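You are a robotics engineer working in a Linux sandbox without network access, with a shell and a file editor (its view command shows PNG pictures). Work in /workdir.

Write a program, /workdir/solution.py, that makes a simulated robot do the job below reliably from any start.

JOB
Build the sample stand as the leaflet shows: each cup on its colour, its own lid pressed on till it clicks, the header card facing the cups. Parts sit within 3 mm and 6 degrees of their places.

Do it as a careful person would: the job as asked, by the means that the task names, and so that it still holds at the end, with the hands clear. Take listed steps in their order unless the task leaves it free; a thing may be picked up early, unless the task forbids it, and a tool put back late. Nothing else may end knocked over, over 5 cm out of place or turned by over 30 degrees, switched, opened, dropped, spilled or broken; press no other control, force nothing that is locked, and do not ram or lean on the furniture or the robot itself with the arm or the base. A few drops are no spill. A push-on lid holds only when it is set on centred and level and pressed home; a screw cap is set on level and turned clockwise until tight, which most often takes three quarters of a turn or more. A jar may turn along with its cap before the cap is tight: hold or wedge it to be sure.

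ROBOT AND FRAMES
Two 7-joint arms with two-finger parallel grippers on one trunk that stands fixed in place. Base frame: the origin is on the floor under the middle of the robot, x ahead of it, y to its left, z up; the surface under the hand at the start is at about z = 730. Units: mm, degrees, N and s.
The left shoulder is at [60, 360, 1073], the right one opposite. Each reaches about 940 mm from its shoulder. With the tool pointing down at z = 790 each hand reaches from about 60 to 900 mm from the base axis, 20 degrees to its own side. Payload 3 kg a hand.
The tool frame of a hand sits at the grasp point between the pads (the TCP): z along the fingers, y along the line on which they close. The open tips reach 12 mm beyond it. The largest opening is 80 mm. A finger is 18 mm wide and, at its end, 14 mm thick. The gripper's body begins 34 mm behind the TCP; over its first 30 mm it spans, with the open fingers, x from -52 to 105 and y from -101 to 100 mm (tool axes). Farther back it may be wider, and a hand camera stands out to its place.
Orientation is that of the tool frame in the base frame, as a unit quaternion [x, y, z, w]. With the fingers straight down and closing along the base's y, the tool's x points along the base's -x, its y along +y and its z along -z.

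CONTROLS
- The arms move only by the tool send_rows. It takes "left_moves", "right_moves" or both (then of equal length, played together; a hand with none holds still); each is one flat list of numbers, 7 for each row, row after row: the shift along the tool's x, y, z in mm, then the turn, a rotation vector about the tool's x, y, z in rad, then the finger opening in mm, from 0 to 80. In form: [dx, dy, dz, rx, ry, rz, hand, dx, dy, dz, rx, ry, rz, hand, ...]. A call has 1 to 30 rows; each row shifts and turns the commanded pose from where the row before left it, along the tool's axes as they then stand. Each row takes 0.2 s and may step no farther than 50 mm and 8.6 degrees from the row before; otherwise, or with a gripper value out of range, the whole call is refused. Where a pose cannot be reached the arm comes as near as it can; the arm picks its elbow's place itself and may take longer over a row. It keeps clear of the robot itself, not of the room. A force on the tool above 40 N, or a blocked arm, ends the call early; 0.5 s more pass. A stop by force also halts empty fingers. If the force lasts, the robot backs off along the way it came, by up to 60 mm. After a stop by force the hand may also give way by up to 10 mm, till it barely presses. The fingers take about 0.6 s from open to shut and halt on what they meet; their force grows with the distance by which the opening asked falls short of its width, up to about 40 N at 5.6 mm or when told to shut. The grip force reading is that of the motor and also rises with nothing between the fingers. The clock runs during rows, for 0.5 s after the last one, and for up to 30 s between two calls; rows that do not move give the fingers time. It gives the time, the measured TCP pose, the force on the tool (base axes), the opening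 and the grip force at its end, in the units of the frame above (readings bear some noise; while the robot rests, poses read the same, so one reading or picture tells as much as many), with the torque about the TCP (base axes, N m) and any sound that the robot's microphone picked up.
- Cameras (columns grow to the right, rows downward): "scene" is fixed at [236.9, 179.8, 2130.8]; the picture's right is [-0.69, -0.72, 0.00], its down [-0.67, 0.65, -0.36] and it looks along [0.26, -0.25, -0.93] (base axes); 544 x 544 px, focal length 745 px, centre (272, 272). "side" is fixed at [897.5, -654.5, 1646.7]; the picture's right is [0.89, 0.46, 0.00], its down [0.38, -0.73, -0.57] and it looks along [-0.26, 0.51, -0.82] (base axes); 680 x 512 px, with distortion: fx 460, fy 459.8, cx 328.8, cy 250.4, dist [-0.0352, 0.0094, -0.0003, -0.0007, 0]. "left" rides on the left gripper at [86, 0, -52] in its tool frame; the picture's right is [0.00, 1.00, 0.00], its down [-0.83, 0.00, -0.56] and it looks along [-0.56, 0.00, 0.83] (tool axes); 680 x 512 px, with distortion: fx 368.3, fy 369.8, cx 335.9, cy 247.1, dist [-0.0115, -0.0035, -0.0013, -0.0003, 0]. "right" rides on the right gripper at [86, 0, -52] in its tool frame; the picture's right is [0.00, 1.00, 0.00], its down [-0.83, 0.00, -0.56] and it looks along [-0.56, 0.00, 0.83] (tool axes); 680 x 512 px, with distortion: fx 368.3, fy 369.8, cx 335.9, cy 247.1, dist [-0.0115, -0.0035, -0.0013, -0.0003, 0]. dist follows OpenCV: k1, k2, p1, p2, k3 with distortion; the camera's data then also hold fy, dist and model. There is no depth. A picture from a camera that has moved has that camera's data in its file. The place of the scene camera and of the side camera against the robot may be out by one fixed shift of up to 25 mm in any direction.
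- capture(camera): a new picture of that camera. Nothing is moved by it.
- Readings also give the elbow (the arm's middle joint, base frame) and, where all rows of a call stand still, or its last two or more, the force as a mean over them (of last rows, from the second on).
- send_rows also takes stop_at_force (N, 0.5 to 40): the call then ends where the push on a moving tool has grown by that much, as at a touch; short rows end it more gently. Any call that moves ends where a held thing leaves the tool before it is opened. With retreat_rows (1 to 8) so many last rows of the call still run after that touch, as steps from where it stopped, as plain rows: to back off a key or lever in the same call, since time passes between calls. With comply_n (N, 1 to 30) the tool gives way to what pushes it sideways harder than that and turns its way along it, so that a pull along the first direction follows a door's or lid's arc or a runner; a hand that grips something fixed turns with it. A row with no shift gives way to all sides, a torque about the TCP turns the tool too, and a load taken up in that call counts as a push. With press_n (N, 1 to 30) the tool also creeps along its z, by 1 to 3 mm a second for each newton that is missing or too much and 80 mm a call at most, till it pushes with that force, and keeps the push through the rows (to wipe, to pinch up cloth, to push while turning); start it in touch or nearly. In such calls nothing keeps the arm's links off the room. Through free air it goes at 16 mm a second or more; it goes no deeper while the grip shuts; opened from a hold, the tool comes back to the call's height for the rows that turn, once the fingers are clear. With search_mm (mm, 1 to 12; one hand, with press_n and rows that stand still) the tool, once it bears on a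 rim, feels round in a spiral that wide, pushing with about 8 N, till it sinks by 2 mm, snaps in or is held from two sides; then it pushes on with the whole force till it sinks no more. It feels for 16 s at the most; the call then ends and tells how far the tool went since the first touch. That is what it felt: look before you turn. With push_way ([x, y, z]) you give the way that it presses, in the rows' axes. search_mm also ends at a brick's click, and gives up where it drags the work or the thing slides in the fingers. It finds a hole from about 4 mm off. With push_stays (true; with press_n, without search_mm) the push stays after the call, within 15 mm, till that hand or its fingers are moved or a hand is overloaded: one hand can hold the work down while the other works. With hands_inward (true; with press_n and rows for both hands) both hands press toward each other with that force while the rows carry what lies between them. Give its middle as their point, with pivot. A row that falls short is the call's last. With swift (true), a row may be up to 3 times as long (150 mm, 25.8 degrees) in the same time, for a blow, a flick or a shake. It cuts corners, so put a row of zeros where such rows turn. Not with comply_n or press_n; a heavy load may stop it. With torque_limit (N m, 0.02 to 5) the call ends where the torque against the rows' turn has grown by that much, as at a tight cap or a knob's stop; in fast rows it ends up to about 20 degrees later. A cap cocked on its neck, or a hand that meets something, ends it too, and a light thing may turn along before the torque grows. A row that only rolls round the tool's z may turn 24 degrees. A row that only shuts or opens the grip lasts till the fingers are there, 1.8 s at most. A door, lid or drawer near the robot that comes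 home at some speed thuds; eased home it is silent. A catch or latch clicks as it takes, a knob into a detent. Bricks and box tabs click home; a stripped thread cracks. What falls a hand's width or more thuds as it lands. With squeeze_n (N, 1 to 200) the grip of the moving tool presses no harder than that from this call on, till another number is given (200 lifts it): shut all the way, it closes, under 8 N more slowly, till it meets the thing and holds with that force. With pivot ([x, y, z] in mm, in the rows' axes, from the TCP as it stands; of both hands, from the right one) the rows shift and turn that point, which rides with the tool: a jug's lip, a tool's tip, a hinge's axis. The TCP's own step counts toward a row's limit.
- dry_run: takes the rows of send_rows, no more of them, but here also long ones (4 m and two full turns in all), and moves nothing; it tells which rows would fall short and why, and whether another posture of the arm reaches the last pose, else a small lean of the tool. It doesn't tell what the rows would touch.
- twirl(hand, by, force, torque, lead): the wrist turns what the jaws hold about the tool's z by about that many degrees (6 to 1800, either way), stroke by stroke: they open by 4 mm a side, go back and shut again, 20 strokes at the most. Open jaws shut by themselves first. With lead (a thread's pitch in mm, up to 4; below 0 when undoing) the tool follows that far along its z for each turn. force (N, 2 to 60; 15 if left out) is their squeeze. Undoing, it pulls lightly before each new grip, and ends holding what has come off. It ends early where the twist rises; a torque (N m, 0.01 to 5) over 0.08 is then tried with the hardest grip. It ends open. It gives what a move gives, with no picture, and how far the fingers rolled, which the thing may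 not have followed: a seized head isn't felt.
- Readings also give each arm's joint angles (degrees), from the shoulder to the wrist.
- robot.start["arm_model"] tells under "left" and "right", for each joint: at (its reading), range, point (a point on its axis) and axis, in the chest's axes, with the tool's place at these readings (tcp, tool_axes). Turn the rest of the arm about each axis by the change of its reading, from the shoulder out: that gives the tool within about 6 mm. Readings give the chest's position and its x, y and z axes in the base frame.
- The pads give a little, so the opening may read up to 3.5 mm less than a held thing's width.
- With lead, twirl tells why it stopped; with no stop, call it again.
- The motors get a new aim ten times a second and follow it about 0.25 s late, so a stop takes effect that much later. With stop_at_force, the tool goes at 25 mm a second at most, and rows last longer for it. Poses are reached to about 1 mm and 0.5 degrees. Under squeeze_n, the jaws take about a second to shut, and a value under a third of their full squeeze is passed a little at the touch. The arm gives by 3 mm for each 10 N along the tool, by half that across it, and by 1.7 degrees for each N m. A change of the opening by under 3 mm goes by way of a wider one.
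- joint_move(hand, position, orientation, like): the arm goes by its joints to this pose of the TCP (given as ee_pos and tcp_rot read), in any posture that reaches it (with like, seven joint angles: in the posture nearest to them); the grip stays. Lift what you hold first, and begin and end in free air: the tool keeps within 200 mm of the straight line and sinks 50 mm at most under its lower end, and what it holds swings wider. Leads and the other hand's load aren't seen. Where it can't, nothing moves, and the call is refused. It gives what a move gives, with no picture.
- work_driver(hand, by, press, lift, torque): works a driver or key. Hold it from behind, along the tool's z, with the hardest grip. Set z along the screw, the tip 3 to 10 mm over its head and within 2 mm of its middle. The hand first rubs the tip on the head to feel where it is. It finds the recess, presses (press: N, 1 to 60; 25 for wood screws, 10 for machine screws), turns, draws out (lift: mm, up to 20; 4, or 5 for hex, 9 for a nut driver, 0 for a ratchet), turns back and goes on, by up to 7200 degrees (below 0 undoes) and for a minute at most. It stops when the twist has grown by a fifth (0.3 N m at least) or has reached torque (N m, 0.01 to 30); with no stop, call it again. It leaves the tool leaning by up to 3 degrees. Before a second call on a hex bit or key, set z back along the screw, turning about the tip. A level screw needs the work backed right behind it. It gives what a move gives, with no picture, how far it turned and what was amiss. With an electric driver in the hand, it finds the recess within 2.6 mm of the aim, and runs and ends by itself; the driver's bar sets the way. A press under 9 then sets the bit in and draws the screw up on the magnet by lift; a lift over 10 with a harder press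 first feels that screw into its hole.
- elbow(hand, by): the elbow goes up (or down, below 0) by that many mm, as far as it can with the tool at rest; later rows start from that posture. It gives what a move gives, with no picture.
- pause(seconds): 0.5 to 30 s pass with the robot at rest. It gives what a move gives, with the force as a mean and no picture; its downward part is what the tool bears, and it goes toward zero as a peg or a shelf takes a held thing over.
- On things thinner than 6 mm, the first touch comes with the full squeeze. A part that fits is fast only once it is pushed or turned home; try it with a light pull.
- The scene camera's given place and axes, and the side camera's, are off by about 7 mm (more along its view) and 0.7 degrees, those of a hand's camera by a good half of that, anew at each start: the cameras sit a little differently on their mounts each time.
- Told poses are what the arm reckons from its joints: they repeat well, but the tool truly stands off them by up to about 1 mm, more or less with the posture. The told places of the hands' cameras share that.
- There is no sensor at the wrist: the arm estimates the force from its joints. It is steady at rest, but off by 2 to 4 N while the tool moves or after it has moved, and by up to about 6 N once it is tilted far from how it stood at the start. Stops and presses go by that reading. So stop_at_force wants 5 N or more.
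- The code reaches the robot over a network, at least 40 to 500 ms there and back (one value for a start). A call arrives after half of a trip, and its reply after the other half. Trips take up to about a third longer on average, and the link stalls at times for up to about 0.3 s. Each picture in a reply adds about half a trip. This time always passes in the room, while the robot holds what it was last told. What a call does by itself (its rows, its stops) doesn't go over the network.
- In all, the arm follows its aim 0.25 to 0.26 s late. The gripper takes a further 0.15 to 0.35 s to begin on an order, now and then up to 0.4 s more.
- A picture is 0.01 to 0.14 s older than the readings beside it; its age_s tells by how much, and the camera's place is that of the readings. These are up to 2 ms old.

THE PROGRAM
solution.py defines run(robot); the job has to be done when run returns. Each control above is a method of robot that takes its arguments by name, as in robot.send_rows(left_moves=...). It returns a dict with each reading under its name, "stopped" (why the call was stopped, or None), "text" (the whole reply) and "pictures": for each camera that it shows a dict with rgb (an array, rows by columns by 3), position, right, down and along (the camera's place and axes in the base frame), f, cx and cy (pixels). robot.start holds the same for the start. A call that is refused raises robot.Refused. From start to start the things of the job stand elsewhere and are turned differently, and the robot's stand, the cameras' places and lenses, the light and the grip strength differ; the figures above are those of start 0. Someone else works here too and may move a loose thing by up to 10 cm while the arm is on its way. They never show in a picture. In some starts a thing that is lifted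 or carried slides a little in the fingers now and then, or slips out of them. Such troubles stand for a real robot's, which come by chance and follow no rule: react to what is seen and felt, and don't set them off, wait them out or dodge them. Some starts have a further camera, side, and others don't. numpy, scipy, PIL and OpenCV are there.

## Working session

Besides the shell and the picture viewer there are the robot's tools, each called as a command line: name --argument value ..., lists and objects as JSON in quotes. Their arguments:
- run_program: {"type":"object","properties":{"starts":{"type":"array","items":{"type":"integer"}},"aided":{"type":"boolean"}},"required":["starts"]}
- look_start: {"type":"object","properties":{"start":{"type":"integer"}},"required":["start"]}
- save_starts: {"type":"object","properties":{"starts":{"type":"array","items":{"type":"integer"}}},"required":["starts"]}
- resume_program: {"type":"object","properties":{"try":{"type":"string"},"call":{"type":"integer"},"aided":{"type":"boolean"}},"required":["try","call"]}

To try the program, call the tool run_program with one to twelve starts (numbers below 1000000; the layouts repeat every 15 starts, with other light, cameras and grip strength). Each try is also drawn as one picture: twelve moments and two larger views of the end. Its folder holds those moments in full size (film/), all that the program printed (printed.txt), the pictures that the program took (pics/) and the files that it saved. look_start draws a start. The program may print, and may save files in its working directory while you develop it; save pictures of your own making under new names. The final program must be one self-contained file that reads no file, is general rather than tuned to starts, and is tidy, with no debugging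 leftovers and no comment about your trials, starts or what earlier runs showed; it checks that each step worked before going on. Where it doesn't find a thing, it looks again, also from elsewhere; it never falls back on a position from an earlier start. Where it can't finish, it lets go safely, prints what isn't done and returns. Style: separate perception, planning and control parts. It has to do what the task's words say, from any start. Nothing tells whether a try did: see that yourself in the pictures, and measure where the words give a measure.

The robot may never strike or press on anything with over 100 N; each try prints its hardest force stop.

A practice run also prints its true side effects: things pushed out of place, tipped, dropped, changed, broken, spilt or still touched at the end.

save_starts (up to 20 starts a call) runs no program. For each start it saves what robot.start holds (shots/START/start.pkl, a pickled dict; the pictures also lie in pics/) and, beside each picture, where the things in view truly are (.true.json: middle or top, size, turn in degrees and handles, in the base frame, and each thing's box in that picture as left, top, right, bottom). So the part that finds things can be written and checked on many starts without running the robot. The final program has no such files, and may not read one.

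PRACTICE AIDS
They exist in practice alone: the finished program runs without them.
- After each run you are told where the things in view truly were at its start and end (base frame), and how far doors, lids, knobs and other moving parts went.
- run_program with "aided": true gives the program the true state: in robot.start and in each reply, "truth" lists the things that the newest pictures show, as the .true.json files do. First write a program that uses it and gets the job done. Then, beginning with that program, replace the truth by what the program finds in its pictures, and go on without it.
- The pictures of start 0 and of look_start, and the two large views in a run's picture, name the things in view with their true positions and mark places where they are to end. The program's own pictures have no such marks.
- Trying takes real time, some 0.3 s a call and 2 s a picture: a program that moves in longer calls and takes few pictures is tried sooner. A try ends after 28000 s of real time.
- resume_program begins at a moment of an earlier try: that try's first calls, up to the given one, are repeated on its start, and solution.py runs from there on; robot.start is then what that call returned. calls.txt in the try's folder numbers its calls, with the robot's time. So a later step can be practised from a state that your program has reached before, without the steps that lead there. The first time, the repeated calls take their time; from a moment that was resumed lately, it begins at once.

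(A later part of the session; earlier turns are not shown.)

```bash
cd /workdir; cat src/g_job.py
```

```text
# ======================================================================================
# The job: keeping track of the parts, and taking and setting them down
# ======================================================================================

TABLE, TRAVEL_HEIGHT, SWING_HEIGHT = 730.0, 215.0, 250.0
PARKING = (400, 520, 1020, 0)
SURVEY = ((400, 400, 1000, 0), (400, 110, 1000, 0), (650, 110, 1000, 0), (650, 400, 1000, 0),
          (810, 430, 1040, -90), (560, 300, 960, -90), (660, 170, 980, -165))
SECOND_LOOK = ((420, 300, 960, -165), (560, 420, 960, -165), (720, 300, 1000, 0), (520, 250, 960, 45),
               (720, 150, 1000, -90))
SQUEEZES = {'upright': 30, 'shelf': 200, 'peg': 20, 'cup': 1, 'lid': 20, 'card': 30}
CUP_DENT = 5.0
PROBES = 0.7 * np.array([(0, 0, 0), (0, 0, 0), (0, 1, 1), (0, -1, -1), (1, 0, 0), (-1, 0, 0)])


def mirrored(side, x, y, z, yaw):
    """A pose of the left hand, pointing down, or its mirror image for the right one."""
    return flat(x, SIDES[side] * y, z, SIDES[side] * yaw) @ DOWN


def misfit(thing, pose, goal):
    """How far any point of a part is from where it would be at the goal."""
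    if not thing.shape.period:
        goal = goal @ turn('z', yaw_of(inverse(goal) @ pose))
    corners = thing.shape.corners()
    return np.linalg.norm(apply(pose, corners) - apply(goal, corners), axis=1).max()


@dataclass
class Hold:
    """A part between an arm's fingers, the grip as it is by now, and the spot from which the part came."""
    arm: Arm
    thing: Thing
    grip: Grip
    origin: np.ndarray

    @property
    def held(self):
        """The part's pose in the tool frame."""
        return inverse(self.grip.tool)

    @property
    def pose(self):
        return self.arm.pose @ self.held

    @property
    def soft(self):
        return self.thing.kind == 'cup'

    @property
    def shape(self):
        if self.soft:
            return Squeezed(self.thing.shape, min(1.0, (self.arm.width + 0.3) / self.grip.width))
        return self.thing.shape

    @property
    def filled(self):
        """Whether the fingers stand as far apart as the part asks."""
        return 0.75 * self.grip.width - 1.5 < self.arm.width < self.grip.width + 2

    def tool_for(self, pose):
        return pose @ self.grip.tool

    def lag(self, goal, way):
        """How far the part still is from a pose, along a direction."""
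        return (goal - self.pose)[:3, 3] @ way


class Workbench:
    """What is where, and the looking and moving that all steps share."""

    def __init__(self, robot):
        self.link = Link(robot)
        self.arms = {side: Arm(self.link, side) for side in SIDES}
        self.base, self.shelf = Thing('base', base_shape()), Thing('shelf', shelf_shape())
        self.card, self.holder = Thing('card', card_shape()), Thing('holder', holder_shape())
        self.uprights = [Thing('upright', upright_shape()) for _ in range(2)]
        self.pegs = [Thing('peg', peg_shape()) for _ in range(2)]
        self.cups = [Thing('cup', cup_shape(colour), colour) for colour in COLOURS]
        self.lids = [Thing('lid', lid_shape(colour), colour) for colour in COLOURS]
        self.parts = [self.base, self.shelf, self.card, *self.cups, *self.uprights, *self.lids, *self.pegs]
        self.things = [*self.parts, self.holder]
        self.level, self.planner, self.hold = TABLE, None, None
        self.card_home, self.dragged = None, False
        self.failed_picks, self.focus = [], None

    def free_arms(self):
        return [arm for arm in self.arms.values() if self.hold is None or arm is not self.hold.arm]

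    def loose(self):
        """The parts that are neither mounted nor held."""
        held = self.hold and self.hold.thing
        return [thing for thing in self.parts if thing.seat is None and thing not in (self.base, held)]

    def stand(self):
        """The base with all that is mounted on it."""
        members = [(self.base.shape, np.eye(4))] + [(t.shape, t.seat) for t in self.parts if t.seat is not None]
        return Thing('stand', Group(members), pose=self.base.pose)

    def move_stand(self, pose):
        self.base.pose = pose
        for thing in self.parts:
            if thing.seat is not None:
                thing.pose = pose @ thing.seat

    def stand_card(self, pose):
        """Notes where the card stands in its holder, and the holder's first place."""
        self.card.pose, self.holder.pose = pose, flat(*pose[:2, 3], self.level, yaw_of(pose))
        if self.card_home is None:
            self.card_home = pose

    # ---- seeing ----

    def tour(self, views):
        """Pictures of the table from the free hands."""
        pictures = []
        for arm in self.free_arms():
            own, arm.opening = [], 80.0
            for view in views:
                self.travel(arm, mirrored(arm.side, *view))
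                own.append(arm.look())
            if arm.camera.table_tint is None:
                calibrate_on_fingers(arm.camera, own[:3])
                learn_table_tint(arm.camera, own, self.level)
            pictures += own
        return pictures

    def look_round(self, point):
        """Close pictures of a place from several sides."""
        pictures = []
        for side, tool in self.planner.viewpoints(point, [arm.side for arm in self.free_arms()]):
            self.arms[side].opening = 80.0
            self.travel(self.arms[side], tool)
            pictures.append(self.arms[side].look())
        return pictures

    def survey(self):
        """Finds the stand and all loose parts anew, and maps what else stands about."""
        close = [] if self.focus is None else self.look_round(self.focus)
        hints = {thing: thing.pose for thing in self.loose()}
        for thing in hints:
            thing.pose = None
        pictures = list(close)
        for views in (SURVEY, SECOND_LOOK):
            pictures += self.tour(views)
            self.find_stand(pictures)
            for thing, hint in hints.items():
                if thing.pose is None and not self.find_at_seat(thing, close):
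                    self.find_on_table(thing, pictures, hint)
            if all(thing.pose is not None for thing in [self.base, *hints]):
                break
        if self.base.pose is None:
            raise Trouble('the base is not to be seen')
        for thing in self.parts:
            if thing.seat is not None and not self.see(thing, pictures, SEATED).good(0.45):
                self.find_on_table(thing, pictures)
        if self.planner is None:
            self.level += adjust(pictures, [thing for thing in self.things if thing.pose is not None])
        self.planner = Planner(self.things, Surroundings(pictures, self.things, self.level), self.level,
                               self.failed_picks)

    def find_stand(self, pictures):
        stand = self.stand()
        backing, stand.pose = find(stand, pictures, [], self.level, stand.pose)
        if backing > 0.3:
            if self.planner is None:
                self.level += adjust(pictures, [stand], (10, 8, 6, 4, 3, 2))
            self.move_stand(stand.pose)

    def find_on_table(self, thing, pictures, hint=None):
        others = known(self.parts if thing is self.card else self.things, thing)
        backing, pose = find(thing, pictures, others, self.level, hint)
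        if backing > (0.3 if thing.seat is None else 1.0):
            thing.pose, thing.seat, thing.tried_seat, thing.way_out = pose, None, None, None
            if thing is self.card:
                self.stand_card(pose)

    def find_at_seat(self, thing, pictures):
        """Whether a part is at the seat to which it was brought, be it only half way in."""
        if thing.tried_seat is not None and thing.way_out is not None and pictures:
            goal = self.base.pose @ thing.tried_seat
            fit = fit_on_way(thing, goal, thing.way_out, pictures, known(self.things, thing))
            if fit.good():
                thing.pose = fit.pose
                if thing.kind != 'lid':
                    self.note_seated(thing, pictures)
        return thing.pose is not None

    def note_seated(self, thing, pictures):
        """Whether pictures show a part in the seat to which it was brought. If so, it counts as mounted."""
        goal, fit = self.base.pose @ thing.tried_seat, self.see(thing, pictures, SEATED)
        if not fit.good(0.45) or misfit(thing, fit.pose, goal) > 3:
            return False
        thing.pose = shift(*(apply(fit.pose, thing.centre) - apply(goal, thing.centre))[:2]) @ goal
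        thing.pose = self.see(thing, pictures, PLAY).pose
        thing.seat = inverse(self.base.pose) @ thing.pose
        return True

    def in_hand(self, picture):
        return [] if self.hold is None else [(self.hold.shape, picture.hand @ self.hold.held)]

    def see(self, thing, pictures, spread):
        """Fits a part that is not in the hand to pictures."""
        return confirm(thing, thing.pose, pictures, known(self.things, thing) + self.in_hand(pictures[0]), spread)

    def see_stand(self, picture):
        fit = follow(self.stand(), picture, known([*self.loose(), self.holder]) + self.in_hand(picture))
        if not fit.good(0.4):
            raise Trouble('the stand is not where it was')
        self.move_stand(fit.pose)

    def see_hold(self):
        """Measures how the part sits in the fingers. Where it is hidden or that need not be known,
        their opening is proof enough."""
        hold, picture = self.hold, self.hold.arm.look()
        others = blockers(picture, hold.thing.shape, hold.pose, self.things)
        fit = fit_in_hand(hold.shape, hold.held, picture, others, SOFT_IN_HAND if hold.soft else IN_HAND)
        if not hold.filled or not (fit.good(0.4) or fit.points < 25 or (hold.grip.rough and not hold.soft)):
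            raise Trouble(f'the {hold.thing} is not in the fingers as it was taken')
        if fit.good(0.4):
            hold.grip = replace(hold.grip, tool=inverse(fit.pose))
        return picture

    # ---- moving ----

    def make_way(self, arm):
        for other in self.arms.values():
            if other is not arm:
                self.park(other)

    def choose(self, plans):
        """The cheapest plan that the robot's own reckoning agrees with."""
        height = self.level + TRAVEL_HEIGHT
        for plan in plans[:6]:
            arm, tool = self.arms[plan.pick.side], plan.pick.tool
            self.make_way(arm)
            onward = route(arm.side, tool, plan.target @ plan.pick.grip.tool, height)
            if arm.reaches(arm.route(tool, height) + onward):
                return plan
        return plans[0]

    def go(self, arm, path, step=45.0):
        """Follows a path. If the joints would come to their ends on it, the arm swings over, high above all things."""
        if not arm.reaches(path):
            start, end = (at_least(pose, self.level + SWING_HEIGHT) for pose in (arm.pose, path[-1]))
            arm.slide((start - arm.pose)[:3, 3], step=step)
            if arm.swing(end):
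                path = path[-1:]
        arm.move(*path, step=step)

    def travel(self, arm, goal, above=0.0):
        """Takes an empty hand over all things to a pose or to so far above it."""
        self.make_way(arm)
        if arm.twisted:
            self.park(arm)
            arm.swing(arm.pose)
        end = raised(goal, above)
        self.go(arm, [*arm.route(goal, max(end[2, 3], self.level + TRAVEL_HEIGHT))[:-1], end])

    def park(self, arm):
        goal = mirrored(arm.side, *PARKING)
        if gap(arm.pose, goal)[0] > 30:
            self.go(arm, arm.route(goal, self.level + TRAVEL_HEIGHT))

    def carry(self, pose):
        """Brings the held part to a pose, looking at it on the way. Returns the last picture."""
        hold, arm = self.hold, self.hold.arm
        self.make_way(arm)
        for _ in range(6):
            goal = hold.tool_for(pose)
            path = [goal]
            if np.linalg.norm((goal - arm.pose)[:2, 3]) > 15 or gap(goal, arm.pose)[1] > 10:
                path = self.planner.carrying_route(arm.side, arm.pose, arm.roll, goal, hold.thing, hold.held) + path
            near = len(path) < 17
            try:
                self.go(arm, path if near else path[:-9], step=30)
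            except Slip:
                near = False
                arm.still(4)
            picture = self.see_hold()
            if near:
                return picture
        raise Trouble(f'the {hold.thing} does not get to its place')

    # ---- taking and setting down ----

    def take(self, thing, pick):
        """Looks at the part from near by, brings the fingers round it and shuts them."""
        arm = self.arms[pick.side]
        arm.opening, self.focus = pick.opening, thing.middle
        self.travel(arm, pick.tool, 65)
        fit = self.see(thing, [arm.look()], STANDING)
        if not fit.good():
            raise Trouble(f'the {thing} is not where it was')
        correction = fit.pose @ inverse(thing.pose)
        tool, thing.pose = correction @ pick.tool, fit.pose
        clear = apply(thing.pose, thing.shape.corners())[:, 2].max() - tool[2, 3] + FINGER_TIP + 8
        arm.move(raised(tool, clear + 12), step=20)
        arm.settle(raised(tool, clear), 6 * UP, tolerance=0.8, tries=2)
        if arm.feel(UP * (tool - arm.pose)[2, 3], 7) > 2.5:
            self.failed_picks.append(pick.tool)
            raise Trouble(f'the fingers met something on the way to the {thing}')
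        if pick.second is not None:
            arm.move(correction @ pick.second, step=3)
        arm.shut(SQUEEZES[thing.kind], pick.grip.width - CUP_DENT if thing.kind == 'cup' else 0.0)
        x, _, z = (inverse(tool) @ arm.pose)[:3, 3] * (pick.second is None)
        hold = Hold(arm, thing, replace(pick.grip, tool=pick.grip.tool @ shift(x, 0, z)), thing.pose)
        if not hold.filled:
            self.failed_picks.append(pick.tool)
            raise Trouble(f'the fingers missed the {thing}')
        self.hold, thing.pose = hold, None

    def lift(self):
        hold = self.hold
        with suppress(Slip):
            if hold.thing.way_out is not None:
                self.back_out()
            else:
                hold.arm.slide(25 * hold.pose[:3, 2] if hold.thing is self.card else 15 * UP, step=8)
        self.see_hold()

    def let_go(self):
        hold, self.hold = self.hold, None
        hold.thing.pose = hold.pose
        hold.arm.open(hold.grip.width + 8)
        hold.arm.slide(20 * UP, step=8)
        hold.arm.slide(40 * UP)

    def line_up(self, goal, way, depth, point=(0, 0, 0), tolerance=0.35):
        """Brings a point of the held part in front of an opening that begins so far before the goal."""
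        hold = self.hold
        hold.thing.way_out = -(depth + 6) * way
        hold.arm.settle(shift(*-(depth + 3) * way) @ hold.tool_for(goal), -6 * way, apply(hold.held, point), tolerance)

    def plug_in(self, goal, depth):
        """Pushes the held part down into an opening."""
        hold = self.hold
        self.line_up(goal, -UP, depth)
        if hold.arm.feel((hold.lag(goal, -UP) + 2) * -UP) > 3.5:
            hold.arm.press(-UP, 8, 1.2)

    def back_out(self):
        """Draws the held part out of the opening into which it was going."""
        thing = self.hold.thing
        if thing.way_out is not None:
            self.hold.arm.slide(thing.way_out, step=6, comply_n=4)
            thing.way_out = None

    def set_down(self, pose):
        hold = self.hold
        self.carry(raised(pose, 25))
        hold.arm.feel((hold.lag(pose, -UP) - 0.5) * -UP, 5)
        self.let_go()
        hold.thing.pose = flat(*hold.thing.pose[:2, 3], pose[2, 3], yaw_of(hold.thing.pose))

    def return_card(self):
        """Sets the held card back in its holder."""
        hold, self.card.tried_seat = self.hold, None
        for probe in PROBES:
            picture = self.carry(raised(self.holder.pose, HOLDER_TOP + 15))
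            self.holder.pose = self.see(self.holder, [picture], STANDING).pose
            goal = raised(self.holder.pose, CARD_SEAT)
            self.plug_in(goal @ shift(*probe), HOLDER_TOP - CARD_SEAT)
            self.see_hold()
            if misfit(self.card, hold.pose, goal) < 6:
                self.card.way_out = None
                return self.let_go()
            self.back_out()
        raise Trouble('the card does not go into its holder')

    def put_away(self):
        """Sets the held part down where it came from or on a free spot."""
        hold = self.hold
        if hold.thing is self.card:
            return self.return_card()
        hold.grip = replace(hold.grip, run_up=0.0, rough=True)
        spots = self.planner.free_spots(hold.thing)[:8]
        if abs(hold.origin[2, 3] - self.level) < 2:
            spots.append(hold.origin)
        targets = [(spot @ symmetry, gap(spot, hold.pose)[0] / 100)
                   for spot in spots for symmetry in symmetries(hold.thing)]
        places = self.planner.placings(hold.arm.side, hold.grip, hold.thing, targets)
        if not places:
            raise Trouble(f'there is no room to set the {hold.thing} down')
        self.set_down(places[0][1])

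    def relay(self, plan):
        self.take(plan.thing, plan.pick)
        self.lift()
        self.set_down(plan.target)
        if plan.pick.grip.rough:
            self.find_on_table(plan.thing, self.look_round(plan.thing.middle), plan.thing.pose)

    def drag(self, plan):
        """Drags the card along in its holder."""
        for obstacle in plan.obstacles:
            plans = self.planner.asides(obstacle, [self.card.pose, *plan.path])
            if not plans:
                raise Trouble(f'the {obstacle} is in the way of the card')
            self.relay(self.choose(plans))
        self.take(self.card, plan.pick)
        self.see_hold()
        hold, self.dragged = self.hold, True
        try:
            hold.arm.move(*(raised(hold.tool_for(pose), 2.5) for pose in [hold.pose, *plan.path]), step=8)
            hold.arm.slide(-2 * UP)
        finally:
            self.let_go()
            self.stand_card(flat(*self.card.pose[:2, 3], self.level + CARD_SEAT, yaw_of(self.card.pose)))

    def fetch(self, thing, seats, ignore=()):
        """Takes the part so that it can go to one of the seats. Returns that seat."""
        targets = [(self.base.pose @ seat @ symmetry, 0) for seat in seats for symmetry in symmetries(thing)]
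        for _ in range(6):
            if self.hold is not None:
                if places := self.planner.placings(self.hold.arm.side, self.hold.grip, thing, targets, ignore):
                    return inverse(self.base.pose) @ places[0][1]
                self.put_away()
            if thing.pose is None:
                raise Trouble(f'the {thing} is not to be seen')
            if plans := self.planner.plans(thing, targets, ignore):
                self.take(thing, self.choose(plans).pick)
                self.lift()
                continue
            movable = [t for t in self.loose() if t.pose is not None and t not in (thing, self.card, self.shelf)]
            if plans := (self.planner.relays(thing, targets, ignore)
                         or self.planner.unblockings(thing, targets, ignore, movable)):
                self.relay(self.choose(plans))
            elif self.card.pose is not None and (plans := self.planner.clearings(thing, self.card, self.holder)):
                self.drag(self.choose(plans))
            else:
                break
        raise Trouble(f'no hand can take the {thing} to its place')

    def still_held(self):
        """Whether a part is still between the fingers. The grip for a cup stays open without it."""
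        hold = self.hold
        if hold is None:
            return False
        self.focus = apply(hold.pose, hold.thing.centre)
        hold.arm.still(4)
        if hold.filled and hold.soft:
            return fit_in_hand(hold.shape, hold.held, hold.arm.look(), (), SOFT_IN_HAND).good(0.35)
        return hold.filled

    def free_hands(self):
        """Puts away what a hand still holds, at worst just below it, and takes both hands off."""
        for _ in range(2):
            if self.still_held() and self.hold.thing.seat is None:
                with suppress(Trouble):
                    self.back_out()
                    self.put_away()
        if self.still_held():
            self.hold.arm.feel((self.level - self.hold.arm.pose[2, 3]) * UP)
            self.let_go()
        self.hold = None
        for arm in self.arms.values():
            arm.open(max(arm.opening, arm.width + 10))
            self.park(arm)
```

```bash
cd /workdir; cat dev/build.sh; echo ------; cat dev/log.py; echo ------; cat dev/skip.py; echo -----; cat dev/x7.py; echo -----; cat dev/ed.py; echo ----; cat dev/st.py; echo ----; cat dev/view.py; echo ----; cat dev/t23.py; echo; cat dev/ctx.sh
```

```text
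#!/bin/bash
# build.sh [extra dev file]: concatenates the modules
cd /workdir; cat src/[a-y]_*.py > dev/core.py
if [ -n "$1" ]; then cat dev/core.py "$@" > solution.py; else cp dev/core.py solution.py; fi
python3 -m py_compile solution.py
------


# ---- development only ----
import pickle as _pk, time as _time
np.set_printoptions(precision=2, suppress=True, linewidth=200)
_T0 = _time.time(); _N = [0]; _C = [0]
import builtins as _bi
_LOG = open('log.txt', 'w')
def note(*a): _bi.print(f'[c{_C[0]} p{_N[0]} {_time.time()-_T0:.0f}s]', *a, flush=True, file=_LOG)
def print(*a): note(*a); _bi.print(f'[c{_C[0]}]', str(a[0])[:90])
def _wrap(cls, name, after):
    old = getattr(cls, name) if isinstance(cls, type) else cls[name]
    def new(*a, **k):
        r = old(*a, **k); after(r, *a, **k); return r
    setattr(cls, name, new) if isinstance(cls, type) else cls.__setitem__(name, new)
def _call(r, self, control, **k):
    _C[0] += 1
    extra = [l for l in r['text'].split('\n') if l and not l.startswith(('left_', 'right_', 'time_s', 'chest')) and 'joints allow' not in l and not l.startswith(('stops so far', 'hardest press'))]
    extra = [l.replace("the force on the tool changed by as much as was asked; the commanded pose now lies on the row's line, as far along as the tool got", 'touch') for l in extra]
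    if control != 'capture' and extra and extra != ['every row is in reach']: note(' ', control, {a: b for a, b in k.items() if 'moves' not in a and a != 'push_way'}, ' | '.join(extra)[:260])
_wrap(Link, 'call', _call)
def _look(p, self):
    _N[0] += 1
    _pk.dump(dict(rgb=cv2.imencode('.png', p.rgb)[1], told=p.told, tool=p.tool, opening=p.opening, side=self.side, corr=self.camera.correction, tint=self.camera.table_tint, focal=p.focal, centre=p.centre, dist=p.distortion), open(f'p{_N[0]}.pkl', 'wb'))
_wrap(Arm, 'look', _look)
_B = []
_wrap(Workbench, '__init__', lambda r, self, *a: _B.append(self))
def _dump(tag, thing, start, fit):
    _pk.dump(dict(kind=thing.kind, colour=thing.colour, start=start, pose=fit.pose, members=[(k, c, t.seat) for t in _B[0].things if t.seat is not None for k, c in [(t.kind, t.colour)]] if thing.kind == 'stand' else None), open(f'f{_N[0]}_{tag}_{thing.kind}.pkl', 'wb'))
    note(' ', tag, thing, f'agree {fit.agreement:.2f}/{fit.points}', 'moved', untwist(inverse(start) @ fit.pose) if tag != 'hand' else untwist(fit.pose @ inverse(start)))
_wrap(globals(), 'confirm', lambda r, thing, pose, *a, **k: thing.kind == 'stand' or _dump('see', thing, pose, r))
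_F = []
_wrap(globals(), 'fit_in_hand', lambda r, shape, held, *a, **k: _F.append((held, r)))
_oldsee = Workbench.see_hold
def _see(self, *a, **k):
    hold = self.hold
    try: return _oldsee(self, *a, **k)
    finally:
        if _F: _dump('hand', hold.thing, *_F.pop()); note('    width', hold.arm.width)
Workbench.see_hold = _see
_wrap(globals(), 'misfit', lambda r, thing, pose, goal: note('  misfit', thing, round(r, 2), untwist(inverse(goal) @ pose)))
_wrap(globals(), 'find', lambda r, thing, *a: note('  find', thing, round(r[0], 2), None if r[1] is None else (r[1][:3, 3].round(1), round(yaw_of(r[1]), 1))))
_wrap(Arm, 'press', lambda r, self, way, force, *a, **k: note('  press', force, r, self.pose[:3, 3], 'F', self.force, 'w', self.width))
_wrap(Arm, 'settle', lambda r, self, goal, *a, **k: note('  settle', untwist(inverse(goal) @ self.pose)))
_wrap(Arm, 'feel', lambda r, self, goal, *a, **k: note('  feel short', round(r, 2), 'F', self.force))
_wrap(Arm, 'reaches', lambda r, self, *a: r or note('  NOT REACHED', self.side, self.read('joint angles')))
_wrap(Arm, 'swing', lambda r, self, *a: note('  SWING', r, self.side, self.read('joint angles')))
_wrap(globals(), 'follow', lambda r, thing, *a: _dump('follow', thing, thing.pose, r))
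_wrap(Workbench, 'back_out', lambda r, self: note('  BACK OUT', self.hold.thing))
_wrap(Assembly, 'press_home', lambda r, self, lid, arm: note('  PRESSED HOME', lid))
_wrap(Arm, 'shut', lambda r, self, *f: note('  shut', self.width, self.read('finger_force')))
_oldtake = Workbench.take
def _take(self, thing, pick):
    note('TAKE', thing, pick.side, 'cost', round(pick.cost, 1), 'at', pick.tool[:3, 3].round(), 'lean', round(180 - tilt_of(pick.tool)), 'roll', round(roll(pick.side, pick.tool)), 'w', pick.grip.width, round(pick.opening), 'rough' if pick.grip.rough else '', 'TIP' if pick.second is not None else '', self.arms[pick.side].read('joint angles'))
    return _oldtake(self, thing, pick)
Workbench.take = _take
_wrap(Assembly, 'check_seated', lambda r, self, *a: save_state(self, str(_C[0])))
_wrap(Workbench, 'lift', lambda r, self: note('  lifted', self.hold.thing, self.hold.arm.width, self.hold.arm.read('finger_force')))
_wrap(Workbench, 'survey', lambda r, self: save_state(self, str(_C[0])))
def save_state(b, name):
    _pk.dump(dict(level=b.level, home=b.card_home, dragged=b.dragged, poses=[(t.pose, t.seat) for t in b.things], tried=[(t.tried_seat, t.way_out) for t in b.things], heights=b.planner.surroundings.heights, cams={s: (a.camera.correction, a.camera.table_tint, a.camera.told_mount, a.opening) for s, a in b.arms.items()}), open(f'state_{name}.pkl', 'wb'))
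    note('STATE', name)
def load_state(b, blob):
    S = _pk.loads(blob); b.level = S['level']; b.card_home = S['home']; b.dragged = S.get('dragged', False)
    for t, (p, s) in zip(b.things, S['poses']): t.pose, t.seat = p, s
    for s, a in b.arms.items():
        a.camera.correction, a.camera.table_tint, m, a.opening = S['cams'][s]; a.camera.mounts = [untwist(m)] * 7
    U = Surroundings.__new__(Surroundings); U.origin = np.array([200.0, -760.0, b.level]); U.heights = S['heights']
    U.room = 8 * (ndimage.distance_transform_edt(~(8 * np.arange(42) < U.heights[..., None])) - 0.5)
    b.planner = Planner(b.things, U, b.level, b.failed_picks)
_oldplay = Arm.play
def _play(self, rows, **k):
    try: return _oldplay(self, rows, **k)
    except Slip:
        h = _B[0].hold
        note('SLIP', h and h.thing, 'at', h and h.pose[:3, 3].round(), 'base frame', h and (inverse(_B[0].base.pose) @ h.pose)[:3, 3].round(), 'w', self.width); raise
Arm.play = _play
_wrap(Workbench, 'still_held', lambda r, self: note('  still held', r))
------
_SKIP = []
_oldsteps = Assembly.steps
Assembly.steps = lambda self: [(s, t) for s, t in _oldsteps(self) if t not in _SKIP]
_oldloose = Workbench.loose
Workbench.loose = lambda self: [t for t in _oldloose(self) if t not in _SKIP]
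_oldsurvey = Workbench.survey
def _survey(self):
    _oldsurvey(self)
    for t in self.loose():
        if t.pose is None:
            print(f'LOST {t} (pictures up to {_N[0]})')
            if t.kind in ('upright', 'shelf'): raise SystemExit
            _SKIP.append(t)
            if t.kind == 'cup': _SKIP.append(self.lids[COLOURS.index(t.colour)])
Workbench.survey = _survey
_oldrun = run
def run(robot):
    try: _oldrun(robot)
    except SystemExit: pass
import traceback as _tb
_oldbuild = Assembly.build
def _build(self):
    try: _oldbuild(self)
    except Exception: note(_tb.format_exc()); raise
Assembly.build = _build
-----
def run(robot):
    link = Link(robot); arms = {s: Arm(link, s) for s in SIDES}
    truth = {t['name']: t for t in robot.start['truth']}
    def trial(arm, colour, dent):
        D = 2 * CUP_RADIUS[colour]
        arm.opening = D + 10; arm.still(1)
        arm.opening = max(0.0, D - dent)
        t0 = link.readings['time_s']
        out = f'{dent}:'
        for i in range(2):
            rep = arm.still(1, squeeze_n=200) if i == 0 else link.call('pause', seconds=0.5)
            if i == 0: out += f"[{rep['time_s'] - t0:.1f}s]"
            out += f"{D - arm.width:.1f}" + ('S' if rep['stopped'] else '') + ('CRACK' if 'crack' in rep['text'] else '') + '>'
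        return out[:-1] + f"({arm.read('finger_force')})"
    def where(arm, colour):
        arm.look(); rep = link.call('capture', camera=arm.side)
        t = [t for t in rep['truth'] if t['name'] == f'{colour} sample cup'][0]
        return np.round(np.array(t['centre']) + [0, 0, CUP_HEIGHT[colour] / 2] - arm.pose[:3, 3], 1), t['tilt'], arm.width, arm.read('finger_force')
    for colour, depth in zip(COLOURS, (7, 8.5, 10, 12, 16)):
        x, y, _ = truth[f'{colour} sample cup']['centre']
        side = 'left' if y > 0 else 'right'
        arm = arms[side]
        tool = flat(x, y, 730 + CUP_HEIGHT[colour] - depth) @ DOWN
        arm.opening = 2 * CUP_RADIUS[colour] + 14
        try: arm.move(*arm.route(raised(tool, 60), 950)); arm.move(tool, step=8)
        except Trouble as t: note(t); continue
        line = []
        for dent in np.arange(0, 7.1, 0.6):
            line.append(trial(arm, colour, round(dent, 1)))
            if arm.read('finger_force') > 0.55: break
        note('RESULT', colour, 'depth', round(730 + CUP_HEIGHT[colour] - arm.pose[2, 3], 1), *line)
        note('RESULT   at rest', *where(arm, colour))
        arm.send(arm.shift_rows([20 * UP], 8))
        note('RESULT   lifted', *where(arm, colour))
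        arm.send(arm.shift_rows([[30, 0, 0], [-60, 0, 0], [30, 0, 0], [0, 30, 0], [0, -60, 0], [0, 30, 0]], 31))
        note('RESULT   shaken', *where(arm, colour))
        arm.feel(-20 * UP, 5)
        arm.open(80); arm.slide(180 * UP)
        arm.move(*arm.route(mirrored(side, *PARKING), 950))
-----
def sub(p, a, b, n=1):
    p='/workdir/'+p; s=open(p).read(); assert a in s, (p, a); open(p,'w').write(s.replace(a,b) if n==0 else s.replace(a,b,n))
def between(p, a, b, new):
    p='/workdir/'+p; s=open(p).read(); i=s.index(a); j=s.index(b,i) if b else len(s); open(p,'w').write(s[:i]+new+s[j:])
----
from data import *
import time
_src=open('/workdir/dev/log.py').read(); import pickle as _pk
exec(_src[_src.index('def load_state'):_src.index('_oldplay =')])
class R: start={s+'_joint angles':[0]*7 for s in SIDES}
def bench(path):
    b=Assembly(R()); load_state(b,open('/workdir/runs/'+path,'rb').read()); return b
----
from data import *
import sys
def loadpic(run,n):
    d=pickle.load(open(f'/workdir/runs/{run}/p{n}.pkl','rb'))
    cam=Camera(); cam.correction=d['corr']; cam.table_tint=d['tint']
    T=d['told']; data=dict(position=T[:3,3],right=T[:3,0],down=T[:3,1],along=T[:3,2],f=d['focal'][0],fy=d['focal'][1],cx=d['centre'][0]+.4,cy=d['centre'][1]+.4,dist=d['dist'],rgb=cv2.imdecode(d['rgb'],1))
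    p=Picture(data,cam,d['tool'],d['opening']); p.side=d['side']; return p
def shape_of(k,c): return globals()[k+'_shape'](*([c] if c else []))
def fits(run,n,p):
    out=[]
    for f in sorted(glob.glob(f'/workdir/runs/{run}/f{n}_*.pkl')):
        d=pickle.load(open(f,'rb')); out.append((Group([(base_shape(),np.eye(4))]+[(shape_of(k,c),q) for k,c,q in d['members']]) if d['kind']=='stand' else shape_of(d['kind'],d['colour']),p.hand@d['pose'] if '_hand_' in f else d['pose']))
    return out
def show(run,n,scale=1):
    p=loadpic(run,n); F=fits(run,n,p)
    im=overlay(p,[(s,q,[o for o in F if o[0] is not s]) for s,q in F],2)
    im=cv2.resize(im,None,fx=scale/2,fy=scale/2,interpolation=cv2.INTER_AREA); cv2.putText(im,str(n),(5,22),0,.7,(255,255,0),2); return im
if __name__=='__main__':
    ns=sys.argv[2:]; mosaic([show(sys.argv[1],int(n),1.5 if len(ns)==1 else 1 if len(ns)<5 else .7) for n in ns],1 if len(ns)==1 else 2 if len(ns)<5 else 3,'/tmp/v.png')
----
# crops around a world point in a range of pictures: t23.py RUN from to x y z [size]
from view import *
import sys
run,a,b=sys.argv[1],int(sys.argv[2]),int(sys.argv[3]); pt=np.array(list(map(float,sys.argv[4:7]))); size=int(sys.argv[7]) if len(sys.argv)>7 else 60
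ims=[]
for n in range(a,b+1):
    p=loadpic(run,n); u,ok=p.project(pt)
    if not ok: continue
    im=cv2.copyMakeBorder(bright(p.rgb),size,size,size,size,0); c=u.astype(int)
    im=cv2.resize(im[c[1]:c[1]+2*size,c[0]:c[0]+2*size],(240,240),interpolation=cv2.INTER_CUBIC); cv2.putText(im,f'{n} {p.side[0]}',(3,16),0,.55,(255,255,0),2); ims.append(im)
mosaic(ims[:15],5,'/tmp/v.png')

#!/bin/bash
# ctx.sh RUN CALL_FROM CALL_TO : log lines in a range of calls
awk -v a=$2 -v b=$3 '{c=substr($1,3)+0} c>=a && c<=b' /workdir/runs/$1/log.txt | grep -v "  find \|STATE\|    width" | sed -e 's/ [0-9]*s\] */] /' -e 's/send_rows //' -e 's/; the commanded pose is now the measured one//' -e 's/  */ /g' | cut -c1-${4:-150}
```

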